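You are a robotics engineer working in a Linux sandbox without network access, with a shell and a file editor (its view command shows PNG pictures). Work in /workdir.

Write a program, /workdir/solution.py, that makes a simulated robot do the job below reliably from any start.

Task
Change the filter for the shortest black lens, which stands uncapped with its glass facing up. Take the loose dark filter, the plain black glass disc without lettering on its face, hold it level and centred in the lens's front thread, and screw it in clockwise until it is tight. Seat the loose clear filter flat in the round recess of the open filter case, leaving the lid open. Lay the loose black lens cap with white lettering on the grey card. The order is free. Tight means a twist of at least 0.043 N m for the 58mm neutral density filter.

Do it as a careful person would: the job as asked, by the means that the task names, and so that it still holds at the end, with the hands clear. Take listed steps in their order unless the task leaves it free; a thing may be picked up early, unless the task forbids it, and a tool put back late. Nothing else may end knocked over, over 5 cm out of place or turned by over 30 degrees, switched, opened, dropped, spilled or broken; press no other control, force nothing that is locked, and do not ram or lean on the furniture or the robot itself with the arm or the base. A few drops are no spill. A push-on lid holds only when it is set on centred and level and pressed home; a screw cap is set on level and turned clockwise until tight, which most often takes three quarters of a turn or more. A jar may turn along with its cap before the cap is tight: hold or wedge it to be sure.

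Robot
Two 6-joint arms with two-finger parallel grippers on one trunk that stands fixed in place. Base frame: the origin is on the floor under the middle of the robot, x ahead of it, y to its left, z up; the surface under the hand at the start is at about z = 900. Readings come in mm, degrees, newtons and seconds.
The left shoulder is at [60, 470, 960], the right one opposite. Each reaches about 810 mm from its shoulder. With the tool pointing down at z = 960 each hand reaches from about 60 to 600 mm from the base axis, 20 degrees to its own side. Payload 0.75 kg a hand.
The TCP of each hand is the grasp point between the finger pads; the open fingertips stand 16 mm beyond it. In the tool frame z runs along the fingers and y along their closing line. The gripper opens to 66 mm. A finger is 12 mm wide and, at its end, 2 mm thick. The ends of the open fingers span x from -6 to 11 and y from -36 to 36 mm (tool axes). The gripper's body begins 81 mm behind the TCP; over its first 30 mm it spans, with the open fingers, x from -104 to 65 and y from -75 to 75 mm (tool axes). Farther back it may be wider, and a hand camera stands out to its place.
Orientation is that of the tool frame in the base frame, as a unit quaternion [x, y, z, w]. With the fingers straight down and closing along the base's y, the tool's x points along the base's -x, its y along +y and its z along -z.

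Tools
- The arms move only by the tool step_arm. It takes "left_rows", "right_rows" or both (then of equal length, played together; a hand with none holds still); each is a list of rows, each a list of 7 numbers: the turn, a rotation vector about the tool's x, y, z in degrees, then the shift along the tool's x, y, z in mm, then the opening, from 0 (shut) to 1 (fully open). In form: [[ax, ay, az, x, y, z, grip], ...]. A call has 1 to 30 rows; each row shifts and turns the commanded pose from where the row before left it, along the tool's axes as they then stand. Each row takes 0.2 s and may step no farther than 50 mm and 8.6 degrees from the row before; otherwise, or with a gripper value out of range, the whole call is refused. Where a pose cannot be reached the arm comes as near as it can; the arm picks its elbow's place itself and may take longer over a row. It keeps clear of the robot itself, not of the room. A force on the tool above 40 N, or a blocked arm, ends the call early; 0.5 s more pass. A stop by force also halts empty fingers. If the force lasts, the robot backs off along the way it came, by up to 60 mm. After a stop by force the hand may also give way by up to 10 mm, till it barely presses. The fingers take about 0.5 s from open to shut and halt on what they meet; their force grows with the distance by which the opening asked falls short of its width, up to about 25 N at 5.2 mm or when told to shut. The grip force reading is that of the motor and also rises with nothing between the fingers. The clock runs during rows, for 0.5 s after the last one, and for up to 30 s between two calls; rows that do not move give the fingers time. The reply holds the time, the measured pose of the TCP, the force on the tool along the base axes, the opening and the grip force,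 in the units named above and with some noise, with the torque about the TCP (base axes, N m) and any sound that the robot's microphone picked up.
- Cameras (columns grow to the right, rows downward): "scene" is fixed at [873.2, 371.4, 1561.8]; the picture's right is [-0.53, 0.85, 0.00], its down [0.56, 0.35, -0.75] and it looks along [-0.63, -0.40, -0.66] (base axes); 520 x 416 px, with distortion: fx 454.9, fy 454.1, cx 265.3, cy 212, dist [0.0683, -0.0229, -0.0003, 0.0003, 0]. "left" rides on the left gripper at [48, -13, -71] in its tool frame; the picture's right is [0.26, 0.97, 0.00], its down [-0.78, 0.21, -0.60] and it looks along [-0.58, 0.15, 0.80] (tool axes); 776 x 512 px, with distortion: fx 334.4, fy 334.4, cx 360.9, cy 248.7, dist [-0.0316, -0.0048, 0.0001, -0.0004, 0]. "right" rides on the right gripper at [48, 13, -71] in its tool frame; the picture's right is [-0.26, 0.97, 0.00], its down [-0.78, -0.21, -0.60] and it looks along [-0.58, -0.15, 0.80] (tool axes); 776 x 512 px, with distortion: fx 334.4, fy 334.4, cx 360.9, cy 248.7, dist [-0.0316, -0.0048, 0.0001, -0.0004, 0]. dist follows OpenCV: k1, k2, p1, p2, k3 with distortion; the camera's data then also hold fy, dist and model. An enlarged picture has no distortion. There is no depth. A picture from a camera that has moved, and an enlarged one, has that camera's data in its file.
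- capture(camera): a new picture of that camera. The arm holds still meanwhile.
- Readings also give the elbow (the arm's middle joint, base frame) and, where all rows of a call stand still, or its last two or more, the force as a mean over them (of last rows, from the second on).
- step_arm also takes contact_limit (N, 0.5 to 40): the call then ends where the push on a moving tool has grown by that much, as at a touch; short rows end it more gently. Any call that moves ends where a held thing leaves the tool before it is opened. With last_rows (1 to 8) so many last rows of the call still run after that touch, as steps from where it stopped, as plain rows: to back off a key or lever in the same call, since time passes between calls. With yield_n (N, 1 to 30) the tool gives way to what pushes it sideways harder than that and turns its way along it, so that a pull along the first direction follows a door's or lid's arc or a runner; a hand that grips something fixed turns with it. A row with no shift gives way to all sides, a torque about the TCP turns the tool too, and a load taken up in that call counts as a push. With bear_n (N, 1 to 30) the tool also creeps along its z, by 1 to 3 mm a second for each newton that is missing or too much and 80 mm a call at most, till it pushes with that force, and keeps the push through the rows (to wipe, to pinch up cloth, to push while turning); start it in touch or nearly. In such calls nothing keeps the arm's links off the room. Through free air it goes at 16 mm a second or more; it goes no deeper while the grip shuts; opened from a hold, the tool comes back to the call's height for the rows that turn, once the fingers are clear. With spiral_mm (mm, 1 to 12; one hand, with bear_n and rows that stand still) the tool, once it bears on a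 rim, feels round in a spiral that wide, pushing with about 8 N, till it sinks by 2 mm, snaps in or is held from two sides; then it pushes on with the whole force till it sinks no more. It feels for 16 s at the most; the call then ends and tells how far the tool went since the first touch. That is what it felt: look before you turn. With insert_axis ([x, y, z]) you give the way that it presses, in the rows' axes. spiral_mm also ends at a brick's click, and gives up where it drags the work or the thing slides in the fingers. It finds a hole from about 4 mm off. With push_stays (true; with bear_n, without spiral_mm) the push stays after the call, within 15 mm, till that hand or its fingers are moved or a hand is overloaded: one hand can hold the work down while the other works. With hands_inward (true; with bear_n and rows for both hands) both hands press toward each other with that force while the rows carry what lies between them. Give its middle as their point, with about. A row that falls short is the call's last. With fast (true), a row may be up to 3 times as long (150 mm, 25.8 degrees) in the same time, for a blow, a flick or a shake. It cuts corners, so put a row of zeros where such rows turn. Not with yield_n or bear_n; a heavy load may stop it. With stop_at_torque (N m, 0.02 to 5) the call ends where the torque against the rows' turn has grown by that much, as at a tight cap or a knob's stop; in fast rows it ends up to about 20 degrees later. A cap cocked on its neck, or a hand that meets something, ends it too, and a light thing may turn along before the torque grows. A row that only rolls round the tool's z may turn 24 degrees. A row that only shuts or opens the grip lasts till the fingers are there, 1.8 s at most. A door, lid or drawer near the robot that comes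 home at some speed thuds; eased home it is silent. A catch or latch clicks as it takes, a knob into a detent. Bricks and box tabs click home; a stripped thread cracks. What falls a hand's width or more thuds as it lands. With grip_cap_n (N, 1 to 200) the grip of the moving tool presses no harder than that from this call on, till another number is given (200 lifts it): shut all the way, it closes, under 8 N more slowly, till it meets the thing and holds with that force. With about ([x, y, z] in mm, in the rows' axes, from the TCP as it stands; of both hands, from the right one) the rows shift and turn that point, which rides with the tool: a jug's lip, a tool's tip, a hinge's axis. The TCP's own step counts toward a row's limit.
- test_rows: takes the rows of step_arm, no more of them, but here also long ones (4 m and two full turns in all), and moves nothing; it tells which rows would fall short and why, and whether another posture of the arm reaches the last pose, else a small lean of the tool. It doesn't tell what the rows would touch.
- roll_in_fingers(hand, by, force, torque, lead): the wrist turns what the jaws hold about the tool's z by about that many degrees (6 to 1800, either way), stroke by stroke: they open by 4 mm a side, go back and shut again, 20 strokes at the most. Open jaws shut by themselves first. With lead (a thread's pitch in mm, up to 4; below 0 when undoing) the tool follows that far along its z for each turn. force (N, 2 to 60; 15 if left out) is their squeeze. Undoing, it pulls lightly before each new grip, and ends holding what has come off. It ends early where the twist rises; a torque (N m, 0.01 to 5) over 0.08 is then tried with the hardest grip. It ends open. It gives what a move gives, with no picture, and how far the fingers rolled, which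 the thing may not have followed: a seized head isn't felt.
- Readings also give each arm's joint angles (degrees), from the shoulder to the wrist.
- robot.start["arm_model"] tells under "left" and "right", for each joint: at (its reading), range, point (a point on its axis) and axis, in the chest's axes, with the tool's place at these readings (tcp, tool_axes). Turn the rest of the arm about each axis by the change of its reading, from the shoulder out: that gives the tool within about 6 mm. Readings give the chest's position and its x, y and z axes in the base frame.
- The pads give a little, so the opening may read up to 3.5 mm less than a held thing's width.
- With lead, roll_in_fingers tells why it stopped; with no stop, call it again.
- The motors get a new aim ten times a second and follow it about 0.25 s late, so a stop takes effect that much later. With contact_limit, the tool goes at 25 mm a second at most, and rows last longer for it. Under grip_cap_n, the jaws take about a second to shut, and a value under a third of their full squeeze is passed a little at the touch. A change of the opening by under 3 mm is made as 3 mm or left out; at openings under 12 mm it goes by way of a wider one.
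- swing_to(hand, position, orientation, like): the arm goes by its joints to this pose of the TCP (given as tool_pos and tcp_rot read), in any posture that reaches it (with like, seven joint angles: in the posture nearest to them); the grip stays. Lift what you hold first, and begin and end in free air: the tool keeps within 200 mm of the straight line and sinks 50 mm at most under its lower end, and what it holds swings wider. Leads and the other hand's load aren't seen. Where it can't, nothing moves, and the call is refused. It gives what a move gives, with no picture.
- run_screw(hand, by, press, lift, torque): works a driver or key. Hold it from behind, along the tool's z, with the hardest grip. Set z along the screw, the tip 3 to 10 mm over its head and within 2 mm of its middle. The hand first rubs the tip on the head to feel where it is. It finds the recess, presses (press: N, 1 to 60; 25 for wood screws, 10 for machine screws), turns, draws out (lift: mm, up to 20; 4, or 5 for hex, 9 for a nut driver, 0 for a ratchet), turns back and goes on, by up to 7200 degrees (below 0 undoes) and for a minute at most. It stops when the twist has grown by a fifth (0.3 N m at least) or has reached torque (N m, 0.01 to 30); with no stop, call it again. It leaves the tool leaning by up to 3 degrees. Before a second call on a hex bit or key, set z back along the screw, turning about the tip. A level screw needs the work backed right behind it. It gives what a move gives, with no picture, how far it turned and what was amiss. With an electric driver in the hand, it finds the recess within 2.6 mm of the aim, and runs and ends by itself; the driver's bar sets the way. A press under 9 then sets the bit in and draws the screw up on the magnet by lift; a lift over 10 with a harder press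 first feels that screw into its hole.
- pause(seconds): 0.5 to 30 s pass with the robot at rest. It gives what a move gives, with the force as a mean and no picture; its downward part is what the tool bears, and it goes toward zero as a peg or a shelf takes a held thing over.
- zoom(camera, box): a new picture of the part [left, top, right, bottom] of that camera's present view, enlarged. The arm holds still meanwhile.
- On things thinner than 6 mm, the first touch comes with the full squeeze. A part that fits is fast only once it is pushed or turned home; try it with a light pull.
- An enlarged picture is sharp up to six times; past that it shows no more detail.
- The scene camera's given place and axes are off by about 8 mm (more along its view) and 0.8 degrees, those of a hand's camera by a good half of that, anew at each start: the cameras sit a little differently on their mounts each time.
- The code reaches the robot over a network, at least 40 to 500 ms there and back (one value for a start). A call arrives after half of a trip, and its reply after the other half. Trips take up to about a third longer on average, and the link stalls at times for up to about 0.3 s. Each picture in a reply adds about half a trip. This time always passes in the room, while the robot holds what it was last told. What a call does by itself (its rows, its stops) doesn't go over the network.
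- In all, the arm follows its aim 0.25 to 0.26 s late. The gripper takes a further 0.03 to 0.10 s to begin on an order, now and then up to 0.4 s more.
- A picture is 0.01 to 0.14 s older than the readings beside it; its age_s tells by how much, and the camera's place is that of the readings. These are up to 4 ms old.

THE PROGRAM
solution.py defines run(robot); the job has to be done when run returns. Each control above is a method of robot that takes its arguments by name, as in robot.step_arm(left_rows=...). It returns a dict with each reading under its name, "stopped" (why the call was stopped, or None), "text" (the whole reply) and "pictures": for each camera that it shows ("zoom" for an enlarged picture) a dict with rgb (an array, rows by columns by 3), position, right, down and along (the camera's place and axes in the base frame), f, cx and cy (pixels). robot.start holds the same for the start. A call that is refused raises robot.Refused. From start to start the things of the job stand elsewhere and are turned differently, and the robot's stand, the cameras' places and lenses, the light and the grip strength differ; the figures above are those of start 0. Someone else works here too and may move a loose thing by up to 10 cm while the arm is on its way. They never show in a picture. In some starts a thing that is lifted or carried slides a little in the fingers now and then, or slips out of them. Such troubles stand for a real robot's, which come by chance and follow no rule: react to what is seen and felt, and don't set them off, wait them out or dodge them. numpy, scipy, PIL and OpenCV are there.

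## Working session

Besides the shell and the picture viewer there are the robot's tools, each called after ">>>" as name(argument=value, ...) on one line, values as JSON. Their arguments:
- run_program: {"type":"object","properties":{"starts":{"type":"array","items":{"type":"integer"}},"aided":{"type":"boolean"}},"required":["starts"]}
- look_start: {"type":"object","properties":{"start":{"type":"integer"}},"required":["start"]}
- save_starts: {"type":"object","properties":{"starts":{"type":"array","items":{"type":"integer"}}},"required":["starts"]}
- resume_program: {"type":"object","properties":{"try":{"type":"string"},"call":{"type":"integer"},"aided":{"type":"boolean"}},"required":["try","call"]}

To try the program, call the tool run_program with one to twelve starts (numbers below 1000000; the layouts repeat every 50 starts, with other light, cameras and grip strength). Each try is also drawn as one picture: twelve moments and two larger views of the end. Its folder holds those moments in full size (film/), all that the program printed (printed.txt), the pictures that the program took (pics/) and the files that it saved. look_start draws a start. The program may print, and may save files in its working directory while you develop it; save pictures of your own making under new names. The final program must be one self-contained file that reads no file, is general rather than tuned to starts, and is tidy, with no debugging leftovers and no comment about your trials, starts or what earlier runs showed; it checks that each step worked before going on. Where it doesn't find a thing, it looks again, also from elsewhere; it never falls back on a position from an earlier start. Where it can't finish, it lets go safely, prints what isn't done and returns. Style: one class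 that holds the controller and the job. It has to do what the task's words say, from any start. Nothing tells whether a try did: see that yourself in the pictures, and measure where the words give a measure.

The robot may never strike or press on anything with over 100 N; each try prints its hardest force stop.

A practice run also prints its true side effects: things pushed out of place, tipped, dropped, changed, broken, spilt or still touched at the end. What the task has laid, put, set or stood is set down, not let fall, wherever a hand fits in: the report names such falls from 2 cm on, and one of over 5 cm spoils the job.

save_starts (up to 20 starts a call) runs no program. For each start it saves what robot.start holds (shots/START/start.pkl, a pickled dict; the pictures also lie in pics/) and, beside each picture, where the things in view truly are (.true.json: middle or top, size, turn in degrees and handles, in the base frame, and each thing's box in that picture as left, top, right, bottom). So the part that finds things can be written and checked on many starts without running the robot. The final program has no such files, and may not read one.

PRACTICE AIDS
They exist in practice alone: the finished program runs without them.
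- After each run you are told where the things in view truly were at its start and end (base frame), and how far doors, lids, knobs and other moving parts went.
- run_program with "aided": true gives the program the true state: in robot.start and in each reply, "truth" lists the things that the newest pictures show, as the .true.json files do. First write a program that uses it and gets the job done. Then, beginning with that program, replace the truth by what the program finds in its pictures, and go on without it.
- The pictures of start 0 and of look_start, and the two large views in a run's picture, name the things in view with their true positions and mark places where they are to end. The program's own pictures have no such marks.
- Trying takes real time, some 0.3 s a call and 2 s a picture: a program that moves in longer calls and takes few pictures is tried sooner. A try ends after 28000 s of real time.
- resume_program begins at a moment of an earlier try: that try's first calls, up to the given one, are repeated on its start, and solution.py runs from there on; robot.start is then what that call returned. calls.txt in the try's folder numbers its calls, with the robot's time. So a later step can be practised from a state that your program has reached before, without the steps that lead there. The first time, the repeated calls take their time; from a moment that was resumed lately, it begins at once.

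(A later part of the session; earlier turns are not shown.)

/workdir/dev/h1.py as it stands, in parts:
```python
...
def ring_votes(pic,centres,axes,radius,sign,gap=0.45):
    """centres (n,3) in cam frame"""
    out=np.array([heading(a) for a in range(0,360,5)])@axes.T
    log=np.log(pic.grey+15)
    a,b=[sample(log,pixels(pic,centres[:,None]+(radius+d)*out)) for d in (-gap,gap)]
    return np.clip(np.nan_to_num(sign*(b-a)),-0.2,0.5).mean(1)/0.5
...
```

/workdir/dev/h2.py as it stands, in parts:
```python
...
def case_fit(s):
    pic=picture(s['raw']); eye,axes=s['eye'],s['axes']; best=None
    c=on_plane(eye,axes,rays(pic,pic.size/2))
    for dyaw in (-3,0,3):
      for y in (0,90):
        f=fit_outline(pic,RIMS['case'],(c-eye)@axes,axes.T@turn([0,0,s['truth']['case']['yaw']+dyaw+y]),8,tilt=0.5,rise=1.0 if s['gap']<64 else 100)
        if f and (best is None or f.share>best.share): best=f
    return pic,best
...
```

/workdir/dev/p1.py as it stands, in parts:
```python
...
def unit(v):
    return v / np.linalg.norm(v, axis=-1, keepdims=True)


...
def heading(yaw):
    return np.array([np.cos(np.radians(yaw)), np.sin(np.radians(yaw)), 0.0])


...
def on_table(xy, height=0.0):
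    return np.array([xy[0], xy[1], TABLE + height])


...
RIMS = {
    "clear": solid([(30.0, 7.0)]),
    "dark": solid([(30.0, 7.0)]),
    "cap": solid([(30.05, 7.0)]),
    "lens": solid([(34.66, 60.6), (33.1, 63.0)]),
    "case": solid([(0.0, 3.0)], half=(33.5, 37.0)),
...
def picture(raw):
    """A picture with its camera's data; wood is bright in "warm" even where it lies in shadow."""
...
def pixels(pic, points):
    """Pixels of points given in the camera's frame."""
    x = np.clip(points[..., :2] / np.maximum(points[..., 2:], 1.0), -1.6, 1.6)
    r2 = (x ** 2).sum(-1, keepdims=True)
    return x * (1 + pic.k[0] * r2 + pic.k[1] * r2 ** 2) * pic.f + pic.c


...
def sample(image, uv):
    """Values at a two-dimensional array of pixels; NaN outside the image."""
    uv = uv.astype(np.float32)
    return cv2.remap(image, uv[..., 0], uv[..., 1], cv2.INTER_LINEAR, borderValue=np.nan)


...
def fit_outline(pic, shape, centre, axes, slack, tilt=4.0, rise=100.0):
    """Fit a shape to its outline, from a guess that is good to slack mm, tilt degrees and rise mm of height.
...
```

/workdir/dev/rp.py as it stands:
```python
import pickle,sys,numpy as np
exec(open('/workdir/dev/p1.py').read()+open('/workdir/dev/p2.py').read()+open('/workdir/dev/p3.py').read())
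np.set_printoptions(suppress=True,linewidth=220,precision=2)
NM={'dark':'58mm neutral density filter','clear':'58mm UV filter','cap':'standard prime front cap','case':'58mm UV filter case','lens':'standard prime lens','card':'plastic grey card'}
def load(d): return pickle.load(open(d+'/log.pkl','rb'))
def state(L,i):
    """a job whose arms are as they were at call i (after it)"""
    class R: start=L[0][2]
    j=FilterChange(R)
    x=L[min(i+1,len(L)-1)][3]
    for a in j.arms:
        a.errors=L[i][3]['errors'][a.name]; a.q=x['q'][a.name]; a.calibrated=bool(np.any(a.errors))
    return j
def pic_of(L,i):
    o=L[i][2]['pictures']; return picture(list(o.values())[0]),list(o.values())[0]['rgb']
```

View /workdir/v/m.png

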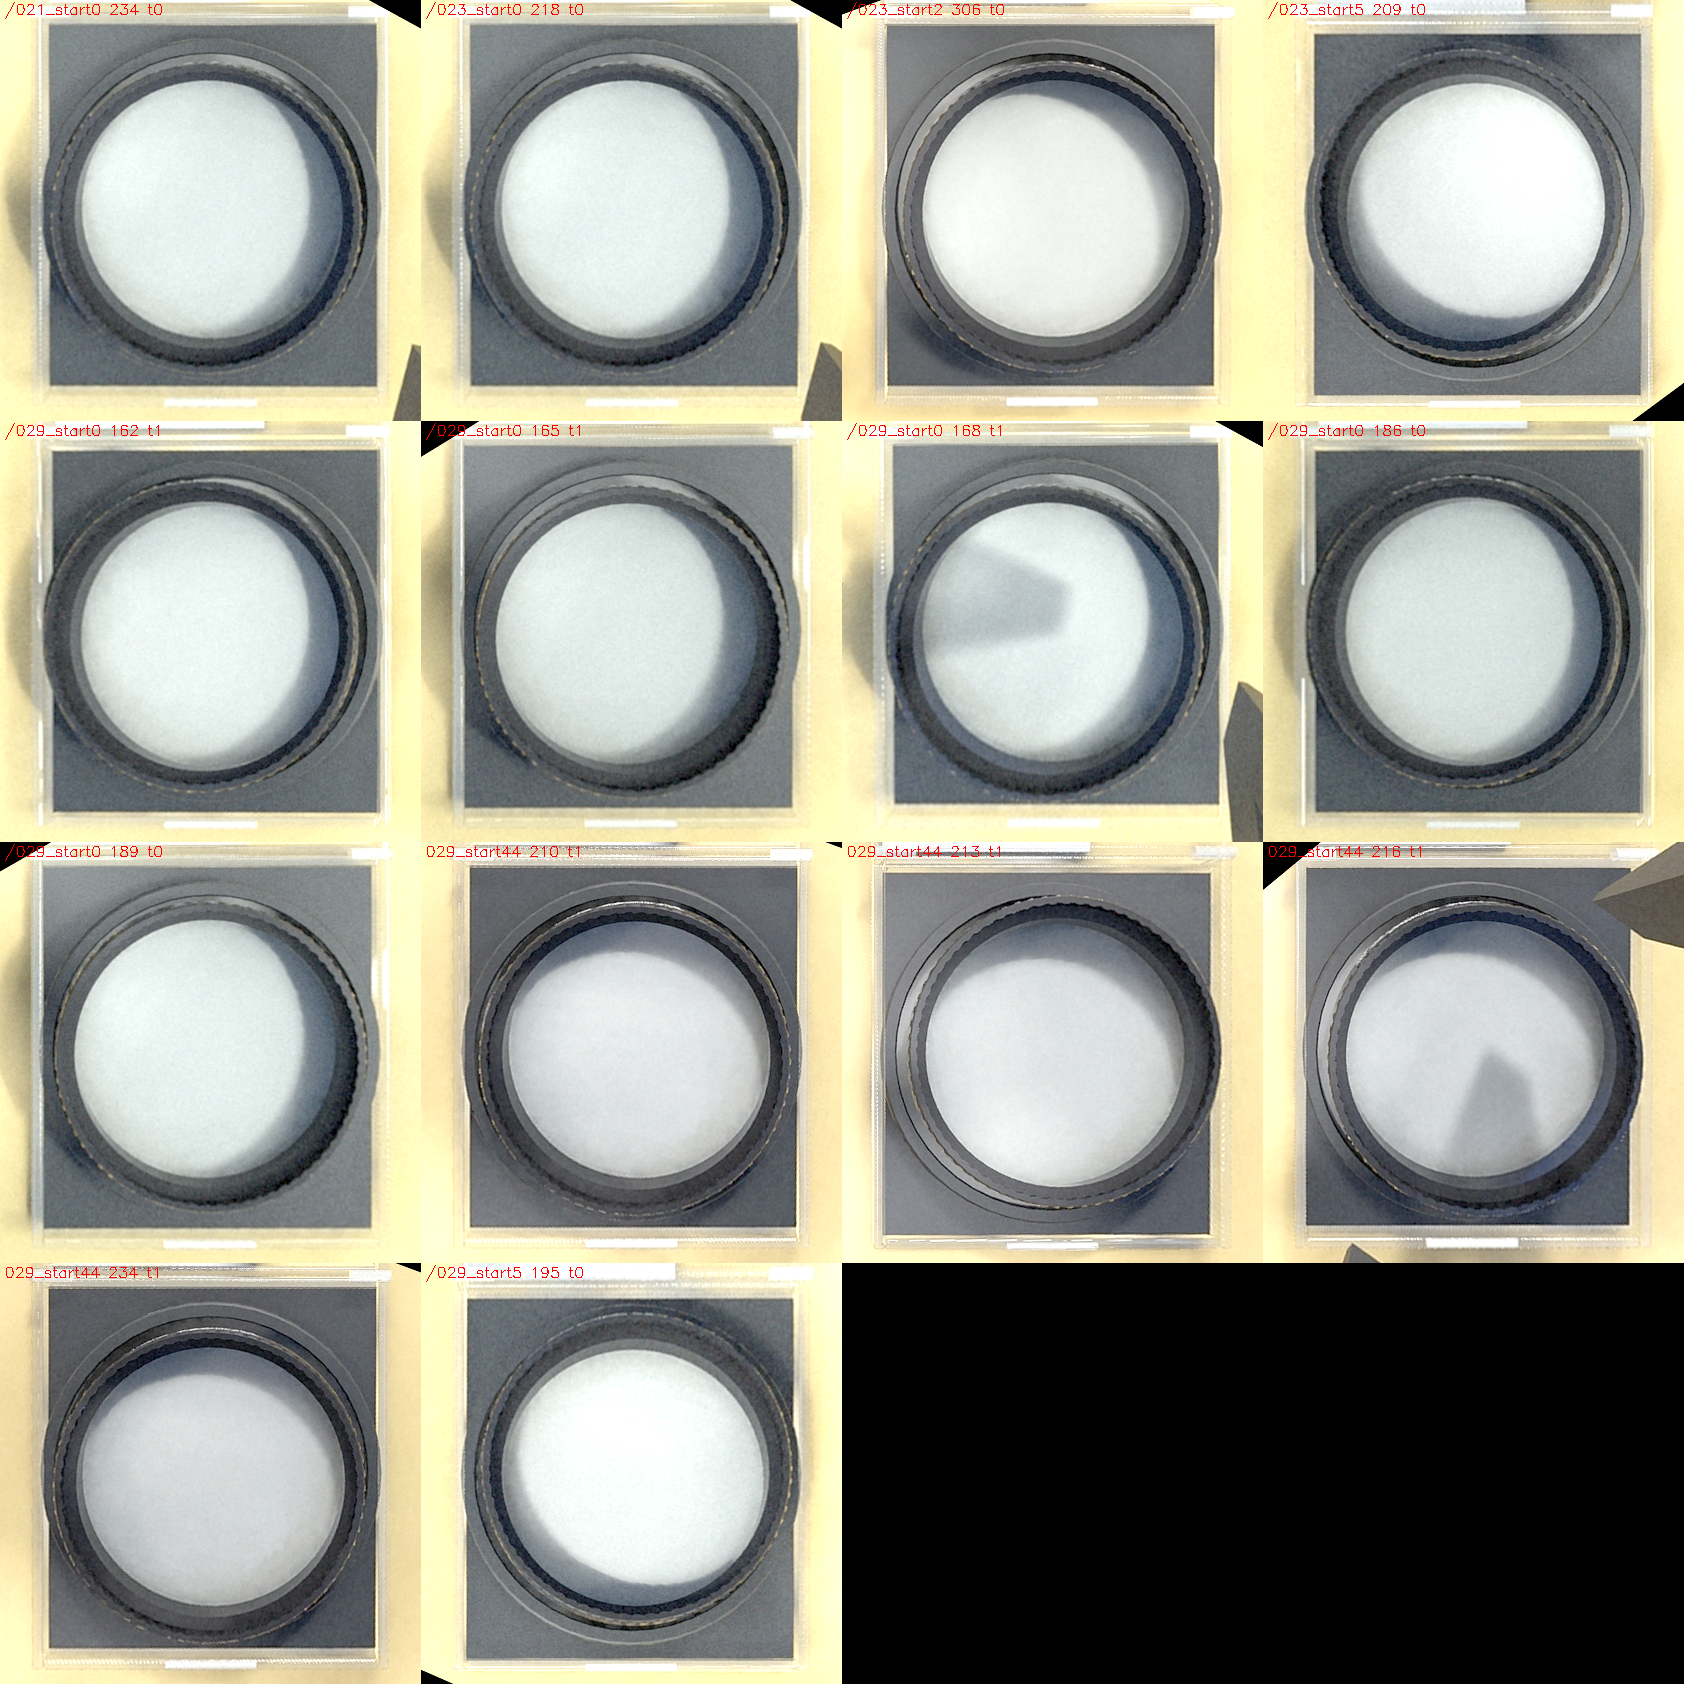

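```bash
cd /workdir; grep -n -A22 "def touch_down" dev/p3_023.py; grep -n -A32 "def seat_clear" dev/p3_023.py; cat > dev/h3.py <<'E'
exec(open('/workdir/dev/h1.py').read().split("if __name__")[0])
S=pickle.load(open('/workdir/dev/insp.pkl','rb'))
for s in S:
    t=s['truth']
    if 'screw_in_dark' in s['tag'] and 'pick' not in s['tag'] and 'dark' in t and t['dark']['foot_top_z'][0]<966 and t['dark']['foot_top_z'][0]>955:
        pic=picture(s['raw']); eye,axes=s['eye'],s['axes']
        c=on_table(s['tip'])
        f=fit_outline(pic,RIMS['lens'],(c-eye)@axes,axes.T,6,tilt=0.02,rise=0.02)
        g=np.stack(np.meshgrid(*[np.arange(-6,6.01,0.2)]*2),-1).reshape(-1,2)
        v=ring_votes(pic,f.centre+np.column_stack([g,np.full(len(g),67.)])@f.axes.T,f.axes,26.3,1); k=v.argmax(); far=np.linalg.norm(g-g[k],axis=1)>1
        cam=-(f.centre+67*f.axes[:,2])@f.axes; u=unit(cam[:2]); tan=np.linalg.norm(cam[:2])/cam[2]
        g3=np.stack(np.meshgrid(*[np.arange(-.8,.81,0.1)]*2,np.arange(-2,2.01,0.1)),-1).reshape(-1,3)
        g3=g3+np.append(g[k],67)+g3[:,2:]*np.append(u*tan,0)
        v3=ring_votes(pic,f.centre+g3@f.axes.T,f.axes,26.3,1); top=v3>v3.max()-0.01
        rel=(t['lens']['yaw']-t['dark']['yaw'])%360
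        print(s['d'][-11:],s['i'],'gap %d sh %.2f'%(s['gap'],f.share),'along %.2f side %.2f depth %.2f'%(g[k]@u,g[k]@[-u[1],u[0]],1+g[k]@u/tan),'v %.2f/%.2f'%(v[k],v[far].max()),'3d',g3[top].mean(0),'%.2f'%v3.max(),'true',t['dark']['foot_top_z'],int(rel))
E
python3 dev/h3.py
```

```text
340:    def touch_down(self, arm, depth):
341-        tip, axes = tips(arm)
342-        self.move(arm, *leaning(arm, tip - UP * depth, axes, STRETCH), pace=2.0)
343-
344-    def set_down(self, arm, spot):
345-        """Lay the held disc on the table or the card."""
346-        name = arm.held.name
347-        axes = self.way_in(arm, name, spot, arm.held.lean)
348-        if axes is None:
349-            raise Setback(f"there is no way to lay the {name} down")
350-        self.travel(arm, spot, axes)
351-        self.carry(arm, spot + UP * 12, axes, 2.0, pace=15.0)
352-        self.carry(arm, spot + UP * 5, axes, 1.5)
353-        self.touch_down(arm, 7.0)
354-        self.release(arm)
355-        self.places[name] = SimpleNamespace(spot=on_table(spot), yaw=0.0)
356-        self.rise(arm)
357-
358-    def recover(self):
359-        """After a setback, lay down what a hand holds, and go up with open fingers."""
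360-        for arm in self.arms:
361-            if arm.held and self.holds(arm):
362-                self.rise(arm)
386:    def seat_clear(self):
387-        """Seat the clear filter in the case."""
388-        spot = self.locate(self.nearest_arm("case"), "case")
389-        frame, floor = turn([0, 0, self.places["case"].yaw]), UP * RIMS["case"].height
390-        arm = self.fetch("clear", self.ways("clear", spot + floor, "case"))
391-        lean = arm.held.lean
392-        axes = self.way_in(arm, "clear", spot + floor, lean, "case")
393-        self.travel(arm, spot, axes)
394-        self.carry(arm, spot + UP * 14, axes, 1.0, pace=15.0)
395-        case = self.measure(arm, RIMS["case"], spot, frame, 5, 0.45, tilt=0.5, rise=1.0)
396-        for _ in range(4):
397-            self.carry(arm, case.spot + floor + UP * 5, axes, 0.8)
398-            self.carry(arm, case.spot + floor + UP * 1.8, axes, 0.4)
399-            self.release(arm)
400-            self.reach(arm, on_table(case.spot, 60), axes, pace=10.0)
401-            case = self.measure(arm, RIMS["case"], case.spot, frame, 5, 0.55, tilt=0.5)
402-            disc = self.measure(arm, APERTURE, case.spot + floor, np.eye(3), 4, 0.4, case.pic, tilt=0.02, rise=0.02)
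403-            if np.linalg.norm((disc.spot - case.spot)[:2]) < 0.9:
404-                return
405-            self.reach(arm, disc.spot + UP * HOVER, axes, within=2.0)
406-            self.grasp(arm, "clear", disc.spot + UP, axes, lean)
407-        raise Setback("the clear filter doesn't sink into the recess")
408-
409-    def hover_over_lens(self, arm, spot):
410-        """Measure the lens from just above it, with the wrist wound back for a stroke; tells its foot and that attitude."""
411-        top = UP * RIMS["lens"].height
412-        ahead = joints_for(arm, *leaning(arm, spot + top, attitude(bearing(arm, spot)), STRETCH))
413-        axes = attitude(bearing(arm, spot) + STROKE / 2 + arm.spin * ahead[5])
414-        self.reach(arm, spot + top + UP * (HOVER + 8), axes, within=3.0, pace=10.0)
415-        self.reach(arm, spot + top + UP * HOVER, axes, within=1.5, pace=10.0)
416-        return self.measure(arm, RIMS["lens"], spot, np.eye(3), 3, 0.6, tilt=1.0, rise=1.0).spot, axes
417-
418-    def mount_dark(self):
/023_start0 285 gap 66 sh 0.54 along 0.00 side 0.00 depth 1.00 v 0.83/0.39 3d [ 0.45  0.12 67.66] 0.84 true [963.0, 970.0] 240
/023_start0 307 gap 66 sh 0.50 along -0.12 side 0.26 depth 0.79 v 0.85/0.41 3d [ 0.02  0.17 67.22] 0.86 true [963.0, 970.0] 240
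/023_start0 319 gap 66 sh 0.51 along 0.00 side 0.00 depth 1.00 v 0.87/0.40 3d [ 0.15  0.06 67.38] 0.88 true [963.0, 970.0] 240
/023_start0 331 gap 66 sh 0.57 along -0.30 side 0.33 depth 0.45 v 0.84/0.40 3d [-0.18  0.15 67.24] 0.84 true [963.0, 970.0] 240
/023_start2 391 gap 66 sh 0.51 along -0.40 side 0.06 depth 0.16 v 0.82/0.48 3d [ 0.14  0.04 68.25] 0.87 true [963.0, 970.0] 245
/023_start2 403 gap 66 sh 0.47 along -0.39 side 0.08 depth 0.27 v 0.74/0.43 3d [ 0.12 -0.02 68.37] 0.86 true [963.0, 970.0] 245
/023_start2 423 gap 66 sh 0.42 along -0.59 side 0.12 depth -0.14 v 0.70/0.55 3d [ 0.14  0.03 68.49] 0.85 true [963.0, 970.0] 245
/023_start2 437 gap 66 sh 0.56 along -0.39 side 0.08 depth 0.23 v 0.80/0.45 3d [ 0.21 -0.03 68.28] 0.87 true [963.0, 970.0] 245
/023_start2 460 gap 66 sh 0.48 along -0.23 side -0.16 depth 0.53 v 0.85/0.52 3d [ 0.19 -0.01 67.74] 0.86 true [962.0, 969.0] 213
/023_start2 499 gap 66 sh 0.46 along 0.17 side -0.23 depth 1.34 v 0.87/0.43 3d [ 0.22  0.02 67.14] 0.87 true [962.0, 969.0] 182
/023_start2 519 gap 66 sh 0.46 along 0.16 side -0.23 depth 1.33 v 0.87/0.45 3d [ 0.22 -0.06 67.  ] 0.87 true [962.0, 969.0] 244
/023_start5 273 gap 65 sh 0.61 along -0.45 side -0.03 depth 0.01 v 0.82/0.57 3d [-0.    0.08 67.6 ] 0.82 true [963.0, 970.0] 229
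/023_start5 288 gap 65 sh 0.61 along -0.37 side 0.16 depth 0.24 v 0.82/0.41 3d [ 0.    0.16 67.82] 0.82 true [963.0, 970.0] 229
/023_start5 302 gap 65 sh 0.57 along -0.55 side 0.24 depth -0.11 v 0.82/0.56 3d [-0.04  0.2  67.76] 0.82 true [963.0, 970.0] 229
/023_start5 316 gap 65 sh 0.60 along -0.18 side 0.08 depth 0.61 v 0.82/0.38 3d [ 0.02  0.14 67.45] 0.83 true [963.0, 970.0] 229
025_start28 134 gap 65 sh 0.47 along -0.40 side 0.02 depth 0.19 v 0.65/0.36 3d [-0.03 -0.01 68.27] 0.80 true [963.0, 970.0] 258
025_start28 148 gap 65 sh 0.56 along -0.20 side -0.20 depth 0.59 v 0.78/0.43 3d [ 0.12  0.04 67.55] 0.79 true [962.0, 969.0] 226
025_start28 162 gap 65 sh 0.48 along 0.20 side 0.20 depth 1.42 v 0.83/0.38 3d [ 0.18  0.08 67.05] 0.83 true [962.0, 969.0] 195
/025_start5 146 gap 65 sh 0.44 along -0.63 side 0.04 depth -0.45 v 0.81/0.63 3d [ 0.08  0.04 68.25] 0.83 true [963.0, 970.0] 244
/025_start5 156 gap 65 sh 0.46 along -0.63 side 0.04 depth -0.43 v 0.82/0.59 3d [ 0.08  0.06 68.28] 0.83 true [963.0, 970.0] 244
/025_start5 180 gap 65 sh 0.45 along -0.63 side 0.04 depth -0.31 v 0.78/0.58 3d [ 0.05  0.03 68.37] 0.81 true [963.0, 970.0] 241
/025_start5 190 gap 65 sh 0.44 along -0.63 side 0.05 depth -0.31 v 0.60/0.46 3d [-0.17 -0.04 68.72] 0.83 true [963.0, 970.0] 241
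/029_start0 441 gap 66 sh 0.65 along 0.26 side 0.12 depth 1.52 v 0.87/0.44 3d [ 0.12  0.12 66.98] 0.87 true [962.0, 969.0] 209
/029_start0 488 gap 66 sh 0.64 along 0.12 side -0.26 depth 1.25 v 0.87/0.45 3d [ 0.06 -0.07 66.84] 0.88 true [962.0, 969.0] 247
/029_start0 538 gap 66 sh 0.61 along 0.26 side 0.12 depth 1.51 v 0.86/0.41 3d [ 0.03  0.02 66.85] 0.86 true [962.0, 969.0] 283
/029_start0 588 gap 66 sh 0.64 along 0.19 side -0.07 depth 1.40 v 0.88/0.43 3d [-0.02 -0.04 66.67] 0.88 true [962.0, 969.0] 317
/029_start0 603 gap 66 sh 0.67 along 0.63 side -0.02 depth 2.31 v 0.87/0.46 3d [ 0.08  0.   66.14] 0.87 true [962.0, 969.0] 285
/029_start0 626 gap 66 sh 0.68 along 0.63 side -0.03 depth 2.29 v 0.87/0.45 3d [ 0.06 -0.04 66.02] 0.88 true [962.0, 969.0] 348
/029_start0 684 gap 66 sh 0.64 along 0.19 side -0.07 depth 1.38 v 0.85/0.43 3d [-0.11 -0.1  66.52] 0.85 true [962.0, 969.0] 51
/029_start0 703 gap 66 sh 0.67 along 0.63 side -0.01 depth 2.32 v 0.85/0.45 3d [ 0.02 -0.14 66.12] 0.87 true [962.0, 969.0] 20
/029_start0 763 gap 66 sh 0.60 along 0.19 side -0.07 depth 1.39 v 0.86/0.43 3d [ 0.11 -0.03 66.91] 0.86 true [962.0, 969.0] 87
/029_start0 814 gap 66 sh 0.62 along 0.26 side 0.12 depth 1.54 v 0.87/0.43 3d [ 0.18  0.1  66.97] 0.87 true [962.0, 969.0] 124
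/029_start0 824 gap 66 sh 0.62 along 0.00 side 0.00 depth 1.00 v 0.87/0.43 3d [ 0.03 -0.   66.87] 0.87 true [962.0, 969.0] 124
/029_start0 838 gap 66 sh 0.67 along 0.63 side -0.02 depth 2.30 v 0.85/0.47 3d [-0.04  0.09 65.95] 0.86 true [962.0, 969.0] 92
/029_start0 897 gap 66 sh 0.62 along -0.07 side -0.19 depth 0.86 v 0.87/0.48 3d [-0.01 -0.15 66.93] 0.88 true [962.0, 969.0] 157
/029_start0 911 gap 66 sh 0.69 along 0.63 side -0.02 depth 2.34 v 0.88/0.45 3d [ 0.11 -0.13 66.06] 0.89 true [962.0, 969.0] 126
/029_start0 969 gap 66 sh 0.65 along 0.19 side -0.07 depth 1.39 v 0.87/0.43 3d [-0.   -0.02 66.84] 0.87 true [962.0, 969.0] 194
/029_start0 985 gap 66 sh 0.68 along 0.63 side -0.01 depth 2.32 v 0.87/0.42 3d [ 0.01 -0.03 65.99] 0.88 true [962.0, 969.0] 162
/029_start0 1050 gap 66 sh 0.64 along 0.00 side 0.00 depth 1.00 v 0.86/0.47 3d [-0.09 -0.09 66.7 ] 0.87 true [962.0, 969.0] 203
/029_start0 1065 gap 66 sh 0.69 along 0.38 side -0.14 depth 1.80 v 0.88/0.44 3d [ 0.03 -0.07 66.45] 0.89 true [962.0, 969.0] 171
/029_start0 1090 gap 66 sh 0.68 along 0.63 side -0.01 depth 2.31 v 0.87/0.43 3d [ 0.03 -0.02 66.12] 0.88 true [962.0, 969.0] 278
/029_start0 1152 gap 66 sh 0.62 along 0.12 side -0.26 depth 1.23 v 0.84/0.44 3d [-0.06 -0.14 66.63] 0.84 true [962.0, 969.0] 344
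/029_start0 1169 gap 66 sh 0.66 along 0.63 side -0.03 depth 2.30 v 0.87/0.47 3d [ 0.03 -0.03 66.11] 0.87 true [962.0, 969.0] 313
/029_start0 1232 gap 66 sh 0.64 along 0.19 side -0.07 depth 1.37 v 0.85/0.43 3d [ 0.13 -0.02 66.86] 0.86 true [962.0, 969.0] 18
/029_start0 1281 gap 66 sh 0.61 along 0.26 side 0.10 depth 1.54 v 0.91/0.47 3d [ 0.04  0.09 66.79] 0.91 true [962.0, 969.0] 54
/029_start0 1330 gap 66 sh 0.62 along 0.44 side 0.04 depth 1.93 v 0.90/0.46 3d [ 0.03  0.03 66.61] 0.91 true [962.0, 969.0] 88
/029_start0 1377 gap 66 sh 0.64 along 0.00 side 0.00 depth 1.00 v 0.90/0.44 3d [ 0.07 -0.02 67.01] 0.90 true [962.0, 969.0] 121
/029_start0 1422 gap 66 sh 0.64 along 0.12 side -0.26 depth 1.25 v 0.86/0.44 3d [ 0.04 -0.06 66.93] 0.87 true [962.0, 969.0] 156
/029_start0 1436 gap 66 sh 0.69 along 0.63 side -0.02 depth 2.32 v 0.86/0.47 3d [ 0.11 -0.04 66.29] 0.87 true [962.0, 969.0] 125
/029_start0 1456 gap 66 sh 0.68 along 0.63 side -0.04 depth 2.32 v 0.89/0.49 3d [-0.09  0.02 65.93] 0.90 true [962.0, 969.0] 188
/029_start0 1513 gap 66 sh 0.61 along 0.19 side -0.07 depth 1.37 v 0.85/0.39 3d [ 0.11  0.05 67.03] 0.86 true [962.0, 969.0] 257
/029_start0 1529 gap 66 sh 0.66 along 0.63 side -0.02 depth 2.33 v 0.89/0.44 3d [ 0.09  0.08 66.4 ] 0.89 true [962.0, 969.0] 226
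/029_start0 1587 gap 66 sh 0.62 along 0.19 side -0.07 depth 1.39 v 0.89/0.47 3d [ 0.09 -0.03 66.76] 0.89 true [962.0, 969.0] 289
/029_start0 1632 gap 66 sh 0.62 along 0.19 side -0.07 depth 1.39 v 0.88/0.47 3d [-0.02 -0.02 66.7 ] 0.88 true [962.0, 969.0] 323
/029_start0 1646 gap 66 sh 0.67 along 0.63 side -0.03 depth 2.34 v 0.90/0.47 3d [ 0.04 -0.11 65.9 ] 0.91 true [962.0, 969.0] 292
/029_start0 1707 gap 66 sh 0.62 along 0.19 side -0.08 depth 1.38 v 0.91/0.46 3d [ 0.18  0.02 67.04] 0.91 true [962.0, 969.0] 24
/029_start0 1726 gap 66 sh 0.66 along 0.63 side -0.04 depth 2.20 v 0.86/0.42 3d [ 0.04  0.04 66.3 ] 0.87 true [962.0, 969.0] 353
/029_start0 1746 gap 66 sh 0.69 along 0.63 side -0.05 depth 2.33 v 0.91/0.51 3d [ 0.1  -0.03 66.06] 0.91 true [962.0, 969.0] 54
029_start44 519 gap 66 sh 0.57 along -0.16 side 0.12 depth 0.67 v 0.77/0.38 3d [-0.02  0.07 67.02] 0.77 true [962.0, 969.0] 170
029_start44 570 gap 66 sh 0.55 along -0.00 side 0.00 depth 1.00 v 0.76/0.37 3d [ 0.21 -0.02 67.29] 0.77 true [962.0, 969.0] 204
029_start44 585 gap 66 sh 0.54 along 0.56 side 0.09 depth 2.12 v 0.73/0.36 3d [ 0.01  0.01 65.63] 0.80 true [962.0, 969.0] 173
029_start44 587 gap 66 sh 0.64 along 0.40 side 0.20 depth 1.80 v 0.79/0.37 3d [ 0.28 -0.02 66.76] 0.80 true [962.0, 969.0] 173
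029_start44 610 gap 66 sh 0.62 along 0.56 side 0.08 depth 2.07 v 0.77/0.39 3d [ 0.13  0.04 66.14] 0.79 true [962.0, 969.0] 254
029_start44 671 gap 66 sh 0.58 along -0.00 side 0.00 depth 1.00 v 0.77/0.38 3d [ 0.14  0.04 67.14] 0.79 true [962.0, 969.0] 333
029_start44 724 gap 66 sh 0.60 along 0.12 side 0.16 depth 1.24 v 0.79/0.37 3d [ 0.06  0.05 66.96] 0.79 true [962.0, 969.0] 13
029_start44 739 gap 66 sh 0.65 along 0.40 side 0.20 depth 1.79 v 0.80/0.40 3d [ 0.13  0.06 66.36] 0.81 true [962.0, 969.0] 342
029_start44 801 gap 66 sh 0.60 along 0.12 side 0.16 depth 1.24 v 0.79/0.37 3d [ 0.14  0.08 67.  ] 0.80 true [962.0, 969.0] 51
029_start44 846 gap 66 sh 0.58 along 0.12 side 0.16 depth 1.23 v 0.80/0.36 3d [ 0.24 -0.09 67.22] 0.81 true [962.0, 969.0] 85
029_start44 899 gap 66 sh 0.58 along 0.12 side 0.16 depth 1.23 v 0.77/0.35 3d [ 0.12 -0.14 67.15] 0.78 true [962.0, 969.0] 126
029_start44 945 gap 66 sh 0.60 along 0.12 side 0.16 depth 1.23 v 0.79/0.35 3d [ 0.23 -0.02 67.12] 0.79 true [962.0, 969.0] 173
029_start44 960 gap 66 sh 0.60 along 0.56 side 0.08 depth 2.12 v 0.80/0.41 3d [ 0.07 -0.06 66.34] 0.81 true [962.0, 969.0] 140
029_start44 1038 gap 66 sh 0.58 along -0.00 side 0.00 depth 1.00 v 0.75/0.37 3d [ 0.34 -0.15 67.5 ] 0.77 true [962.0, 969.0] 205
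029_start44 1087 gap 66 sh 0.59 along -0.00 side 0.00 depth 1.00 v 0.83/0.35 3d [ 0.09 -0.03 67.21] 0.84 true [962.0, 969.0] 242
029_start44 1110 gap 66 sh 0.60 along 0.40 side 0.20 depth 1.79 v 0.81/0.38 3d [ 0.21 -0.06 66.63] 0.81 true [962.0, 969.0] 212
029_start44 1170 gap 66 sh 0.56 along -0.16 side 0.12 depth 0.68 v 0.82/0.35 3d [ 0.19  0.01 67.39] 0.82 true [962.0, 969.0] 286
029_start44 1188 gap 66 sh 0.60 along 0.56 side 0.07 depth 2.07 v 0.79/0.38 3d [-0.15 -0.03 66.2 ] 0.80 true [962.0, 969.0] 255
029_start44 1255 gap 66 sh 0.58 along 0.12 side 0.16 depth 1.22 v 0.77/0.37 3d [ 0.29 -0.09 67.27] 0.78 true [962.0, 969.0] 322
029_start44 1270 gap 66 sh 0.53 along 0.40 side 0.20 depth 1.77 v 0.82/0.39 3d [ 0.31 -0.05 66.78] 0.83 true [962.0, 969.0] 290
029_start44 1339 gap 66 sh 0.60 along 0.16 side -0.12 depth 1.31 v 0.80/0.37 3d [-0.14  0.06 66.69] 0.81 true [962.0, 969.0] 2
029_start44 1353 gap 66 sh 0.65 along 0.40 side 0.20 depth 1.82 v 0.77/0.38 3d [ 0.18  0.06 66.49] 0.79 true [962.0, 969.0] 331
029_start44 1422 gap 66 sh 0.59 along -0.16 side 0.12 depth 0.69 v 0.75/0.36 3d [-0.03  0.12 66.85] 0.76 true [962.0, 969.0] 35
029_start44 1440 gap 66 sh 0.61 along 0.40 side 0.20 depth 1.76 v 0.78/0.39 3d [ 0.18  0.02 66.53] 0.78 true [962.0, 969.0] 359
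029_start44 1463 gap 66 sh 0.62 along 0.40 side 0.20 depth 1.77 v 0.73/0.39 3d [ 0.1   0.06 66.19] 0.75 true [962.0, 969.0] 66
/029_start5 472 gap 58 sh 0.43 along -0.44 side -0.08 depth 0.24 v 0.78/0.59 3d [ 0.07 -0.02 67.42] 0.79 true [962.0, 970.0] 156
/029_start5 484 gap 65 sh 0.55 along -0.18 side 0.08 depth 0.59 v 0.85/0.44 3d [ 0.11  0.07 67.55] 0.85 true [962.0, 969.0] 134
/029_start5 500 gap 65 sh 0.57 along 0.18 side -0.08 depth 1.39 v 0.86/0.38 3d [ 0.11  0.08 66.79] 0.86 true [962.0, 969.0] 104
/029_start5 535 gap 65 sh 0.61 along 0.63 side -0.08 depth 2.28 v 0.87/0.45 3d [ 0.08  0.09 66.42] 0.87 true [962.0, 969.0] 202
/029_start5 599 gap 65 sh 0.58 along -0.18 side 0.08 depth 0.61 v 0.87/0.46 3d [ 0.11  0.06 67.38] 0.87 true [962.0, 969.0] 330
/029_start5 613 gap 65 sh 0.59 along 0.53 side 0.19 depth 2.07 v 0.85/0.50 3d [ 0.08  0.1  66.6 ] 0.85 true [962.0, 969.0] 298
/029_start5 673 gap 65 sh 0.65 along -0.08 side -0.18 depth 0.83 v 0.85/0.46 3d [ 0.13 -0.   67.16] 0.85 true [962.0, 969.0] 10
/029_start5 698 gap 65 sh 0.66 along 0.45 side 0.03 depth 1.97 v 0.86/0.37 3d [ 0.16  0.11 66.73] 0.86 true [962.0, 969.0] 320
/029_start5 711 gap 65 sh 0.54 along 0.52 side 0.22 depth 2.06 v 0.84/0.52 3d [ 0.11  0.1  66.69] 0.84 true [962.0, 969.0] 18
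/029_start5 771 gap 65 sh 0.67 along 0.00 side 0.00 depth 1.00 v 0.86/0.38 3d [ 0.08 -0.02 67.07] 0.86 true [962.0, 969.0] 90
/029_start5 786 gap 65 sh 0.65 along 0.53 side 0.19 depth 2.11 v 0.86/0.46 3d [ 0.1   0.09 66.53] 0.87 true [962.0, 969.0] 58
/029_start5 803 gap 65 sh 0.60 along 0.63 side -0.06 depth 2.30 v 0.88/0.41 3d [ 0.13  0.11 66.5 ] 0.88 true [962.0, 969.0] 116
```

```bash
cd /workdir; grep -h -A3 "grasp" runs/02[1-9]*/trace.txt | grep "grasp\|check_hold" | sed 's/  */ /g; s/\[ /[/g' | cut -c1-150; cat > dev/h4.py <<'E'
exec(open('/workdir/dev/h2.py').read().split("if __name__")[0])
def find_opening(pic, foot, axes, sign, rise):
    out = np.array([heading(a) for a in range(0, 360, 5)]) @ axes.T
    log, centre, offset = np.log(pic.grey + 15), foot + 5.0 * axes[:, 2], np.zeros(3)
    steps = np.array([[1, 0, 0], [0, 1, 0], centre @ axes / (centre @ axes[:, 2])])
    for span, step, height in ((6.0, 0.25, 0.0), (0.6, 0.1, rise)):
        offsets = offset + np.mgrid[-span:span + 0.01:step, -span:span + 0.01:step, -height:height + 0.01:0.1].reshape(3, -1).T @ steps
        inner, outer = [sample(log, pixels(pic, (centre + offsets @ axes.T)[:, None] + (26.3 + side) * out)) for side in (-0.45, 0.45)]
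        votes = np.clip(np.nan_to_num(sign * (outer - inner)) * 2, -0.4, 1).mean(1)
        offset = offsets[votes > votes.max() - 0.01].mean(0)
    return offset,votes.max()
for s in S:
    t=s['truth']; eye,axes=s['eye'],s['axes']
    if 'seat_clear' in s['tag'] and 'pick' not in s['tag'] and 'check_hold' not in s['tag'] and s['gap']<64:
        pic,f=case_fit(s)
        foot=s['tip']+s['A']@[3.6,0,3.4]
        o,v=find_opening(pic,(foot-eye)@axes,axes.T,-1,2.0)
        print('inhand',s['d'],s['i'],'foot',(foot+o-s['tip'])@s['A'],'v %.2f'%v,'case sh %.2f'%f.share, 'empty-case vote',find_opening(pic,f.centre+3*f.axes[:,2],f.axes,-1,0)[1])
    if 'check_hold' in s['tag'] and 'pick' in s['tag']:
        pic=picture(s['raw']); sg=1 if 'screw_in_dark' in s['tag'] else -1
        foot=s['tip']+s['A']@[3.6 if sg<0 else 0.3,0,3.4]
        o,v=find_opening(pic,(foot-eye)@axes,axes.T,sg,2.0)
        print('   hold',s['d'],s['i'],sg,'foot',(foot+o-s['tip'])@s['A'],'v %.2f'%v)
    if 'screw_in_dark' in s['tag'] and 'pick' not in s['tag'] and s['gap']>64 and t.get('dark',{'foot_top_z':[0]})['foot_top_z'][0]<950:
        pic=picture(s['raw']); f=fit_outline(pic,RIMS['lens'],(on_table(s['tip'])-eye)@axes,axes.T,6,tilt=0.02,rise=0.02)
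        print('      bare',s['d'],s['i'],'%.2f'%f.share,find_opening(pic,f.centre+62*f.axes[:,2],f.axes,1,2.0))
E
python3 dev/h4.py
```

```text
 86 t 155 grasp right cap [318.3 -227.8 899.1] [3] -> tip [321.6 -224.3 904.1] tilt [11.7 10.8] q5 1 gap 58.8 Fz 0.6 Mz 0.01
112 t 199 grasp right cap [525.5 -54.2 902.7] [7] -> tip [528.2 -51.1 908.4] tilt [11.7 10.5] q5 1 gap 58.8 Fz -2.5 Mz 0.04
150 t 285 grasp right cap [288.6 1.3 899.9] [5] -> tip [291.6 4.9 904.4] tilt [10.4 12. ] q5 20 gap 58.8 Fz -3.6 Mz 0.06
180 t 359 grasp right cap [289.7 2.6 900. ] [8] -> tip [292.2 5.6 905.3] tilt [10.4 11.8] q5 20 gap 58.8 Fz 0.4 Mz -0.07
215 t 424 grasp left clear [392.6 124.8 900.1] [9] -> tip [390.6 121.8 904. ] tilt [0. 0.1] q5 -74 gap 58.7 Fz 1.5 Mz -0.02
217 t 427 check_hold left [1] -> foot [6.31 0.03 3.72]
260 t 509 grasp right dark [446.2 -207.7 900.1] [7] -> tip [445.8 -208. 903.6] tilt [-0.1 -0.1] q5 -60 gap 58.7 Fz 1.6 Mz -0.07
263 t 518 check_hold right [1] -> !! a thing isn't where it was expected foot [-0.24 -0.42 3.45]
298 t 602 grasp right dark [288.4 0.6 899.8] [7] -> tip [288.3 1.1 903.6] tilt [0. 0.1] q5 1 gap 58.8 Fz 0.6 Mz 0.0
302 t 613 check_hold right [1] -> !! a thing isn't where it was expected foot [0.42 -0.29 3.82]
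337 t 698 grasp right dark [287.8 1.5 900.3] [9] -> tip [288.1 2. 903.1] tilt [0.1 0.1] q5 1 gap 58.8 Fz 1.4 Mz -0.03
341 t 709 check_hold right [1] -> !! the dark has shifted in the fingers foot [1.44 0.1 2.57]
372 t 789 grasp right dark [289.1 1.7 900.3] [5] -> tip [289. 1.7 904.4] tilt [-0. -0.1] q5 0 gap 58.8 Fz -3.5 Mz 0.02
376 t 800 check_hold right [1] -> foot [0.6 0.08 3.38]
159 t 381 grasp right cap [270. -139.7 898.1] [6] -> tip [271.9 -137. 901.3] tilt [-0.1 -0.1] q5 -0 gap 59.2 Fz -0.2 Mz -0.01
196 t 474 grasp left clear [381. 144.9 899.3] [1] -> !! something is under the fingers tip [385.9 141.4 907.6] tilt [0.4 -0.3] q5 0 gap 65.9 Fz 17.6 M
208 t 499 grasp left clear [381.6 144.6 899.5] [1] -> !! something is under the fingers tip [386.8 143.9 907.4] tilt [0.6 -0. ] q5 0 gap 65.9 Fz 14.1 
219 t 522 grasp left clear [382. 144.1 899.1] [1] -> !! something is under the fingers tip [386.6 140.4 907.4] tilt [0.6 -0. ] q5 0 gap 65.9 Fz 17.6 M
231 t 547 grasp left clear [382. 144.1 899.3] [1] -> !! something is under the fingers tip [387.6 141. 907.6] tilt [0.6 -0.3] q5 0 gap 65.9 Fz 17.3 Mz
242 t 570 grasp left clear [382.6 144. 899.1] [1] -> !! something is under the fingers tip [387.1 141.3 907.4] tilt [0.5 -0.1] q5 0 gap 65.9 Fz 18.8 M
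253 t 593 grasp left clear [383.2 143.6 899.2] [1] -> !! something is under the fingers tip [386. 139.5 907.6] tilt [0.1 -0.3] q5 -0 gap 65.9 Fz 18.5 
111 t 171 grasp right cap [294.3 -220.3 899.9] [7] -> tip [298.4 -217.2 906. ] tilt [11. 11.7] q5 -0 gap 58.8 Fz 0.0 Mz -0.02
114 t 173 check_hold right [1] -> !! the cap has shifted in the fingers foot [5.96 0.15 4.78]
148 t 244 grasp right cap [289.5 1.9 898.4] [3] -> tip [292. 5.2 903.6] tilt [10.4 11.9] q5 19 gap 58.8 Fz 0.2 Mz -0.05
151 t 246 check_hold right [1] -> foot [5.02 0.24 3.84]
195 t 315 grasp left clear [395.6 125.9 900. ] [8] -> tip [393.8 122.6 904. ] tilt [0. -0.1] q5 -74 gap 58.7 Fz 0.1 Mz -0.01
198 t 318 check_hold left [1] -> foot [3.94 0.02 3.5 ]
254 t 403 grasp right dark [449.6 -207.3 899.8] [9] -> tip [449.9 -207.2 904.4] tilt [0. -0.] q5 -60 gap 58.7 Fz 0.5 Mz -0.01
257 t 406 check_hold right [1] -> foot [0.19 0.02 3.89]
104 t 163 grasp right cap [430.3 -245.9 900. ] [9] -> tip [434.5 -243.9 903.4] tilt [-0. 0.1] q5 -3 gap 58.9 Fz 0.6 Mz 0.0
107 t 165 check_hold right [1] -> foot [4.34 0.06 3.26]
277 t 499 grasp left clear [446. 136.4 900.2] [8] -> tip [445.9 133. 904.5] tilt [0. -0.1] q5 -57 gap 58.5 Fz 0.5 Mz -0.01
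280 t 501 check_hold left [1] -> foot [3.19 -0.01 3.63]
355 t 602 grasp right dark [509.7 -183.4 900.6] [20] -> tip [510.5 -182.6 904.9] tilt [0.2 0.1] q5 -63 gap 58.5 Fz 0.3 Mz 0.02
358 t 604 check_hold right [1] -> foot [0.82 -0.01 3.79]
 97 t 204 grasp right cap [268.5 -142.3 899.9] [4] -> tip [271.6 -138.2 903.7] tilt [0.1 0. ] q5 -2 gap 58.9 Fz -0.2 Mz -0.02
100 t 207 check_hold right [1] -> foot [5.72 -0. 3.97]
144 t 287 grasp left cap [283.3 -82.1 901.7] [19] -> tip [285.6 -85.4 908.4] tilt [4.8 -6.4] q5 15 gap 58.9 Fz -5.5 Mz -0.03
149 t 293 check_hold left [1] -> foot [4.44 -0.14 4.07]
188 t 365 grasp left clear [373.4 158.3 900. ] [4] -> tip [375.5 155.5 903.4] tilt [0. 0.] q5 -1 gap 59.2 Fz -0.5 Mz -0.03
191 t 368 check_hold left [1] -> foot [3.45 -0.01 2.37]
246 t 474 grasp right dark [446.2 -119.2 899.6] [8] -> tip [447. -118.2 902.4] tilt [0.2 0.4] q5 -47 gap 58.6 Fz 3.3 Mz -0.02
249 t 477 check_hold right [1] -> foot [0.66 -0.01 2.79]
112 t 225 grasp right dark [452.3 -314.8 900. ] [4] -> tip [452.9 -314.5 903.4] tilt [0. 0.1] q5 -79 gap 58.6 Fz 0.4 tw 0.024
115 t 228 check_hold right [1] -> foot [0.11 -0.02 2.87]
100 t 213 grasp right dark [445.5 -120.2 900. ] [4] -> tip [446.1 -119.8 904.2] tilt [-0. 0.3] q5 -62 gap 58.9 Fz 1.0 tw 0.008
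103 t 216 check_hold right [1] -> foot [0.13 -0.08 3.92]
102 t 165 grasp right cap [279.8 -161. 898.8] [5] -> tip [282.4 -157.4 903.9] tilt [11.6 16. ] q5 1 gap 59.0 Fz -0.2 tw 0.040
105 t 168 check_hold right [1] -> foot [6.13 0.3 3.22]
140 t 230 grasp left clear [395.6 125.2 899.9] [4] -> tip [394.3 122. 903.5] tilt [0.2 0.1] q5 -74 gap 58.7 Fz -0.3 tw -0.029
143 t 232 check_hold left [1] -> foot [3.69 0.03 3.25]
172 t 277 grasp left clear [501.9 251.5 904.1] [4] -> tip [504.6 250.5 907.1] tilt [-0. 0.] q5 1 gap 58.7 Fz -0.1 tw 0.025
414 t 766 grasp right dark [447.7 -208.3 899.9] [4] -> tip [447.9 -208. 904.2] tilt [-0.1 -0.2] q5 -59 gap 58.7 Fz -0.2 tw 0.007
417 t 768 check_hold right [1] -> foot [0.38 0.01 3.95]
148 t 299 grasp left cap [332.9 -62.2 900.9] [3] -> tip [335.5 -65.3 906.7] tilt [22.4 -14.4] q5 44 gap 59.0 Fz 0.0 tw -0.040
151 t 302 check_hold left [1] -> foot [7.41 -0.22 2.91]
183 t 364 grasp left clear [376.5 279.1 900.1] [3] -> tip [380. 277.5 903.1] tilt [0.1 0.2] q5 0 gap 59.0 Fz 0.1 tw -0.014
186 t 367 check_hold left [1] -> foot [4. 0.01 2.91]
219 t 424 grasp left clear [385.4 445.1 904. ] [3] -> tip [389.3 444.7 907.8] tilt [0. 0.] q5 0 gap 59.0 Fz 0.1 tw 0.009
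462 t 973 grasp right dark [444.6 -21.1 901. ] [4] -> tip [445. -21.1 905.5] tilt [2.1 11.8] q5 -34 gap 58.8 Fz -0.2 tw 0.032
465 t 976 check_hold right [1] -> foot [2.15 0.22 3.64]
491 t1032 grasp left dark [271.1 8.3 900.4] [4] -> tip [271.9 7.8 903.1] tilt [0.2 -0.1] q5 -0 gap 58.8 Fz 1.6 tw 0.010
494 t1034 check_hold left [1] -> foot [0.37 -0.08 2.66]
 97 t 209 grasp right cap [265.6 -145.8 899.2] [4] -> tip [268.1 -142.6 902.5] tilt [-0. -0.2] q5 -2 gap 58.9 Fz 0.4 tw 0.017
100 t 212 check_hold right [1] -> foot [3.55 0.02 3.19]
126 t 272 grasp left cap [274.9 37.5 900.7] [4] -> tip [277. 33.8 904.6] tilt [3.6 -7. ] q5 -1 gap 59.2 Fz 0.1 tw -0.005
129 t 276 check_hold left [1] -> foot [5.58 -0.21 3.22]
161 t 336 grasp left clear [373.4 158.5 900.2] [4] -> tip [375.8 156.3 903.5] tilt [0.1 0.1] q5 -1 gap 59.2 Fz 0.4 tw -0.007
164 t 339 check_hold left [1] -> foot [2.9 -0. 3.72]
418 t 944 grasp right dark [444.5 -119.9 900. ] [3] -> tip [444.1 -119.9 904.4] tilt [-0. 0.] q5 -47 gap 57.9 Fz 2.3 tw 0.001
421 t 947 check_hold right [1] -> foot [0.15 -0.49 4.42]
449 t1004 grasp right dark [442.9 -145.4 899.7] [4] -> tip [443.7 -144.8 903.2] tilt [-0. 0.2] q5 -2 gap 58.6 Fz -1.3 tw -0.019
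452 t1007 check_hold right [1] -> foot [0. -0.05 3.12]Traceback (most recent call last):
  File "/workdir/dev/h4.py", line 1, in <module>
    exec(open('/workdir/dev/h2.py').read().split("if __name__")[0])
    ~~~~^^^^^^^^^^^^^^^^^^^^^^^^^^^^^^^^^^^^^^^^^^^^^^^^^^^^^^^^^^^
  File "<string>", line 1
    exec(open('/workdir/dev/h1.py').read().split("
                                                 ^
SyntaxError: unterminated string literal (detected at line 1)
```

```bash
cd /workdir; sed -i '1s#.*#exec(open("/workdir/dev/h2.py").read().rsplit("if __name__",1)[0])#' dev/h4.py; python3 dev/h4.py
```

```text
inhand s/021_start0 220 foot [ 6.54 -0.13  3.7 ] v 0.92 case sh 0.55 empty-case vote 0.7249974
      bare s/021_start0 246 0.91 (array([ 2.19, -1.16,  1.47]), np.float32(0.321618))
      bare s/021_start0 283 0.91 (array([ 2.29, -1.19,  1.29]), np.float32(0.33382002))
      bare s/021_start0 320 0.92 (array([ 1.66, -1.51,  0.38]), np.float32(0.32873207))
      bare s/021_start0 360 0.92 (array([ 1.54, -1.63,  0.31]), np.float32(0.3277838))
      bare s/021_start5 275 0.31 (array([2.26, 0.87, 0.97]), np.float32(0.5038817))
      bare s/021_start5 294 0.33 (array([1.18, 1.57, 1.78]), np.float32(0.3925656))
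   hold s/023_start0 198 -1 foot [ 4.37 -0.05  2.53] v 0.74
inhand s/023_start0 205 foot [ 4.25 -0.23  3.23] v 0.91 case sh 0.52 empty-case vote 0.6314829
      bare s/023_start0 231 0.62 (array([ 1.11, -0.83,  0.93]), np.float32(0.325828))
   hold s/023_start0 257 1 foot [2.9  1.04 2.21] v 0.48
   hold s/023_start2 280 -1 foot [ 3.42 -0.06  3.31] v 0.89
inhand s/023_start2 289 foot [ 3.37 -0.13  3.66] v 0.91 case sh 0.53 empty-case vote 0.5078662
      bare s/023_start2 321 0.55 (array([ 0.94, -0.85,  1.38]), np.float32(0.31954846))
   hold s/023_start2 358 1 foot [3.98 1.17 1.88] v 0.47
   hold s/023_start5 191 -1 foot [ 3.55 -0.29  2.56] v 0.98
inhand s/023_start5 198 foot [ 3.51 -0.35  2.58] v 0.95 case sh 0.52 empty-case vote 0.56221306
      bare s/023_start5 224 0.93 (array([ 1.84, -0.93,  1.41]), np.float32(0.3289148))
   hold s/023_start5 249 1 foot [2.49 0.54 2.39] v 0.46
      bare 025_start28 97 0.59 (array([-0.53, -0.61, -0.12]), np.float32(0.28987458))
   hold 025_start28 115 1 foot [1.75 1.06 2.76] v 0.45
      bare s/025_start5 85 0.26 (array([-2.68,  5.28,  0.03]), np.float32(0.3510594))
   hold s/025_start5 103 1 foot [1.92 0.86 3.32] v 0.52
   hold s/029_start0 143 -1 foot [4.06 0.   2.37] v 0.71
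inhand s/029_start0 150 foot [ 4.3  -0.28  2.67] v 0.93 case sh 0.51 empty-case vote 0.60974693
      bare s/029_start0 399 0.92 (array([ 1.62, -1.38,  0.53]), np.float32(0.3230842))
   hold s/029_start0 417 1 foot [3.75 1.   1.72] v 0.50
   hold 029_start44 186 -1 foot [4.14 0.   3.14] v 1.00
inhand 029_start44 193 foot [ 4.2  -0.12  3.14] v 0.95 case sh 0.53 empty-case vote 0.49854735
      bare 029_start44 445 0.92 (array([ 0.06, -1.2 ,  1.8 ]), np.float32(0.27547738))
   hold 029_start44 465 1 foot [ 3.89 -0.79  1.99] v 0.42
   hold 029_start44 494 1 foot [ 1.99 -1.09  2.21] v 0.47
   hold s/029_start5 164 -1 foot [3.14 0.13 3.58] v 0.95
inhand s/029_start5 171 foot [3.2  0.09 3.72] v 0.94 case sh 0.51 empty-case vote 0.60851264
      bare s/029_start5 404 0.45 (array([ 0.68, -0.33,  1.86]), np.float32(0.31742))
   hold s/029_start5 421 1 foot [4.5  0.48 1.5 ] v 0.49
      bare s/029_start5 434 0.55 (array([ 0.65, -0.27,  1.68]), np.float32(0.327016))
   hold s/029_start5 452 1 foot [3.43 0.68 1.42] v 0.44
```

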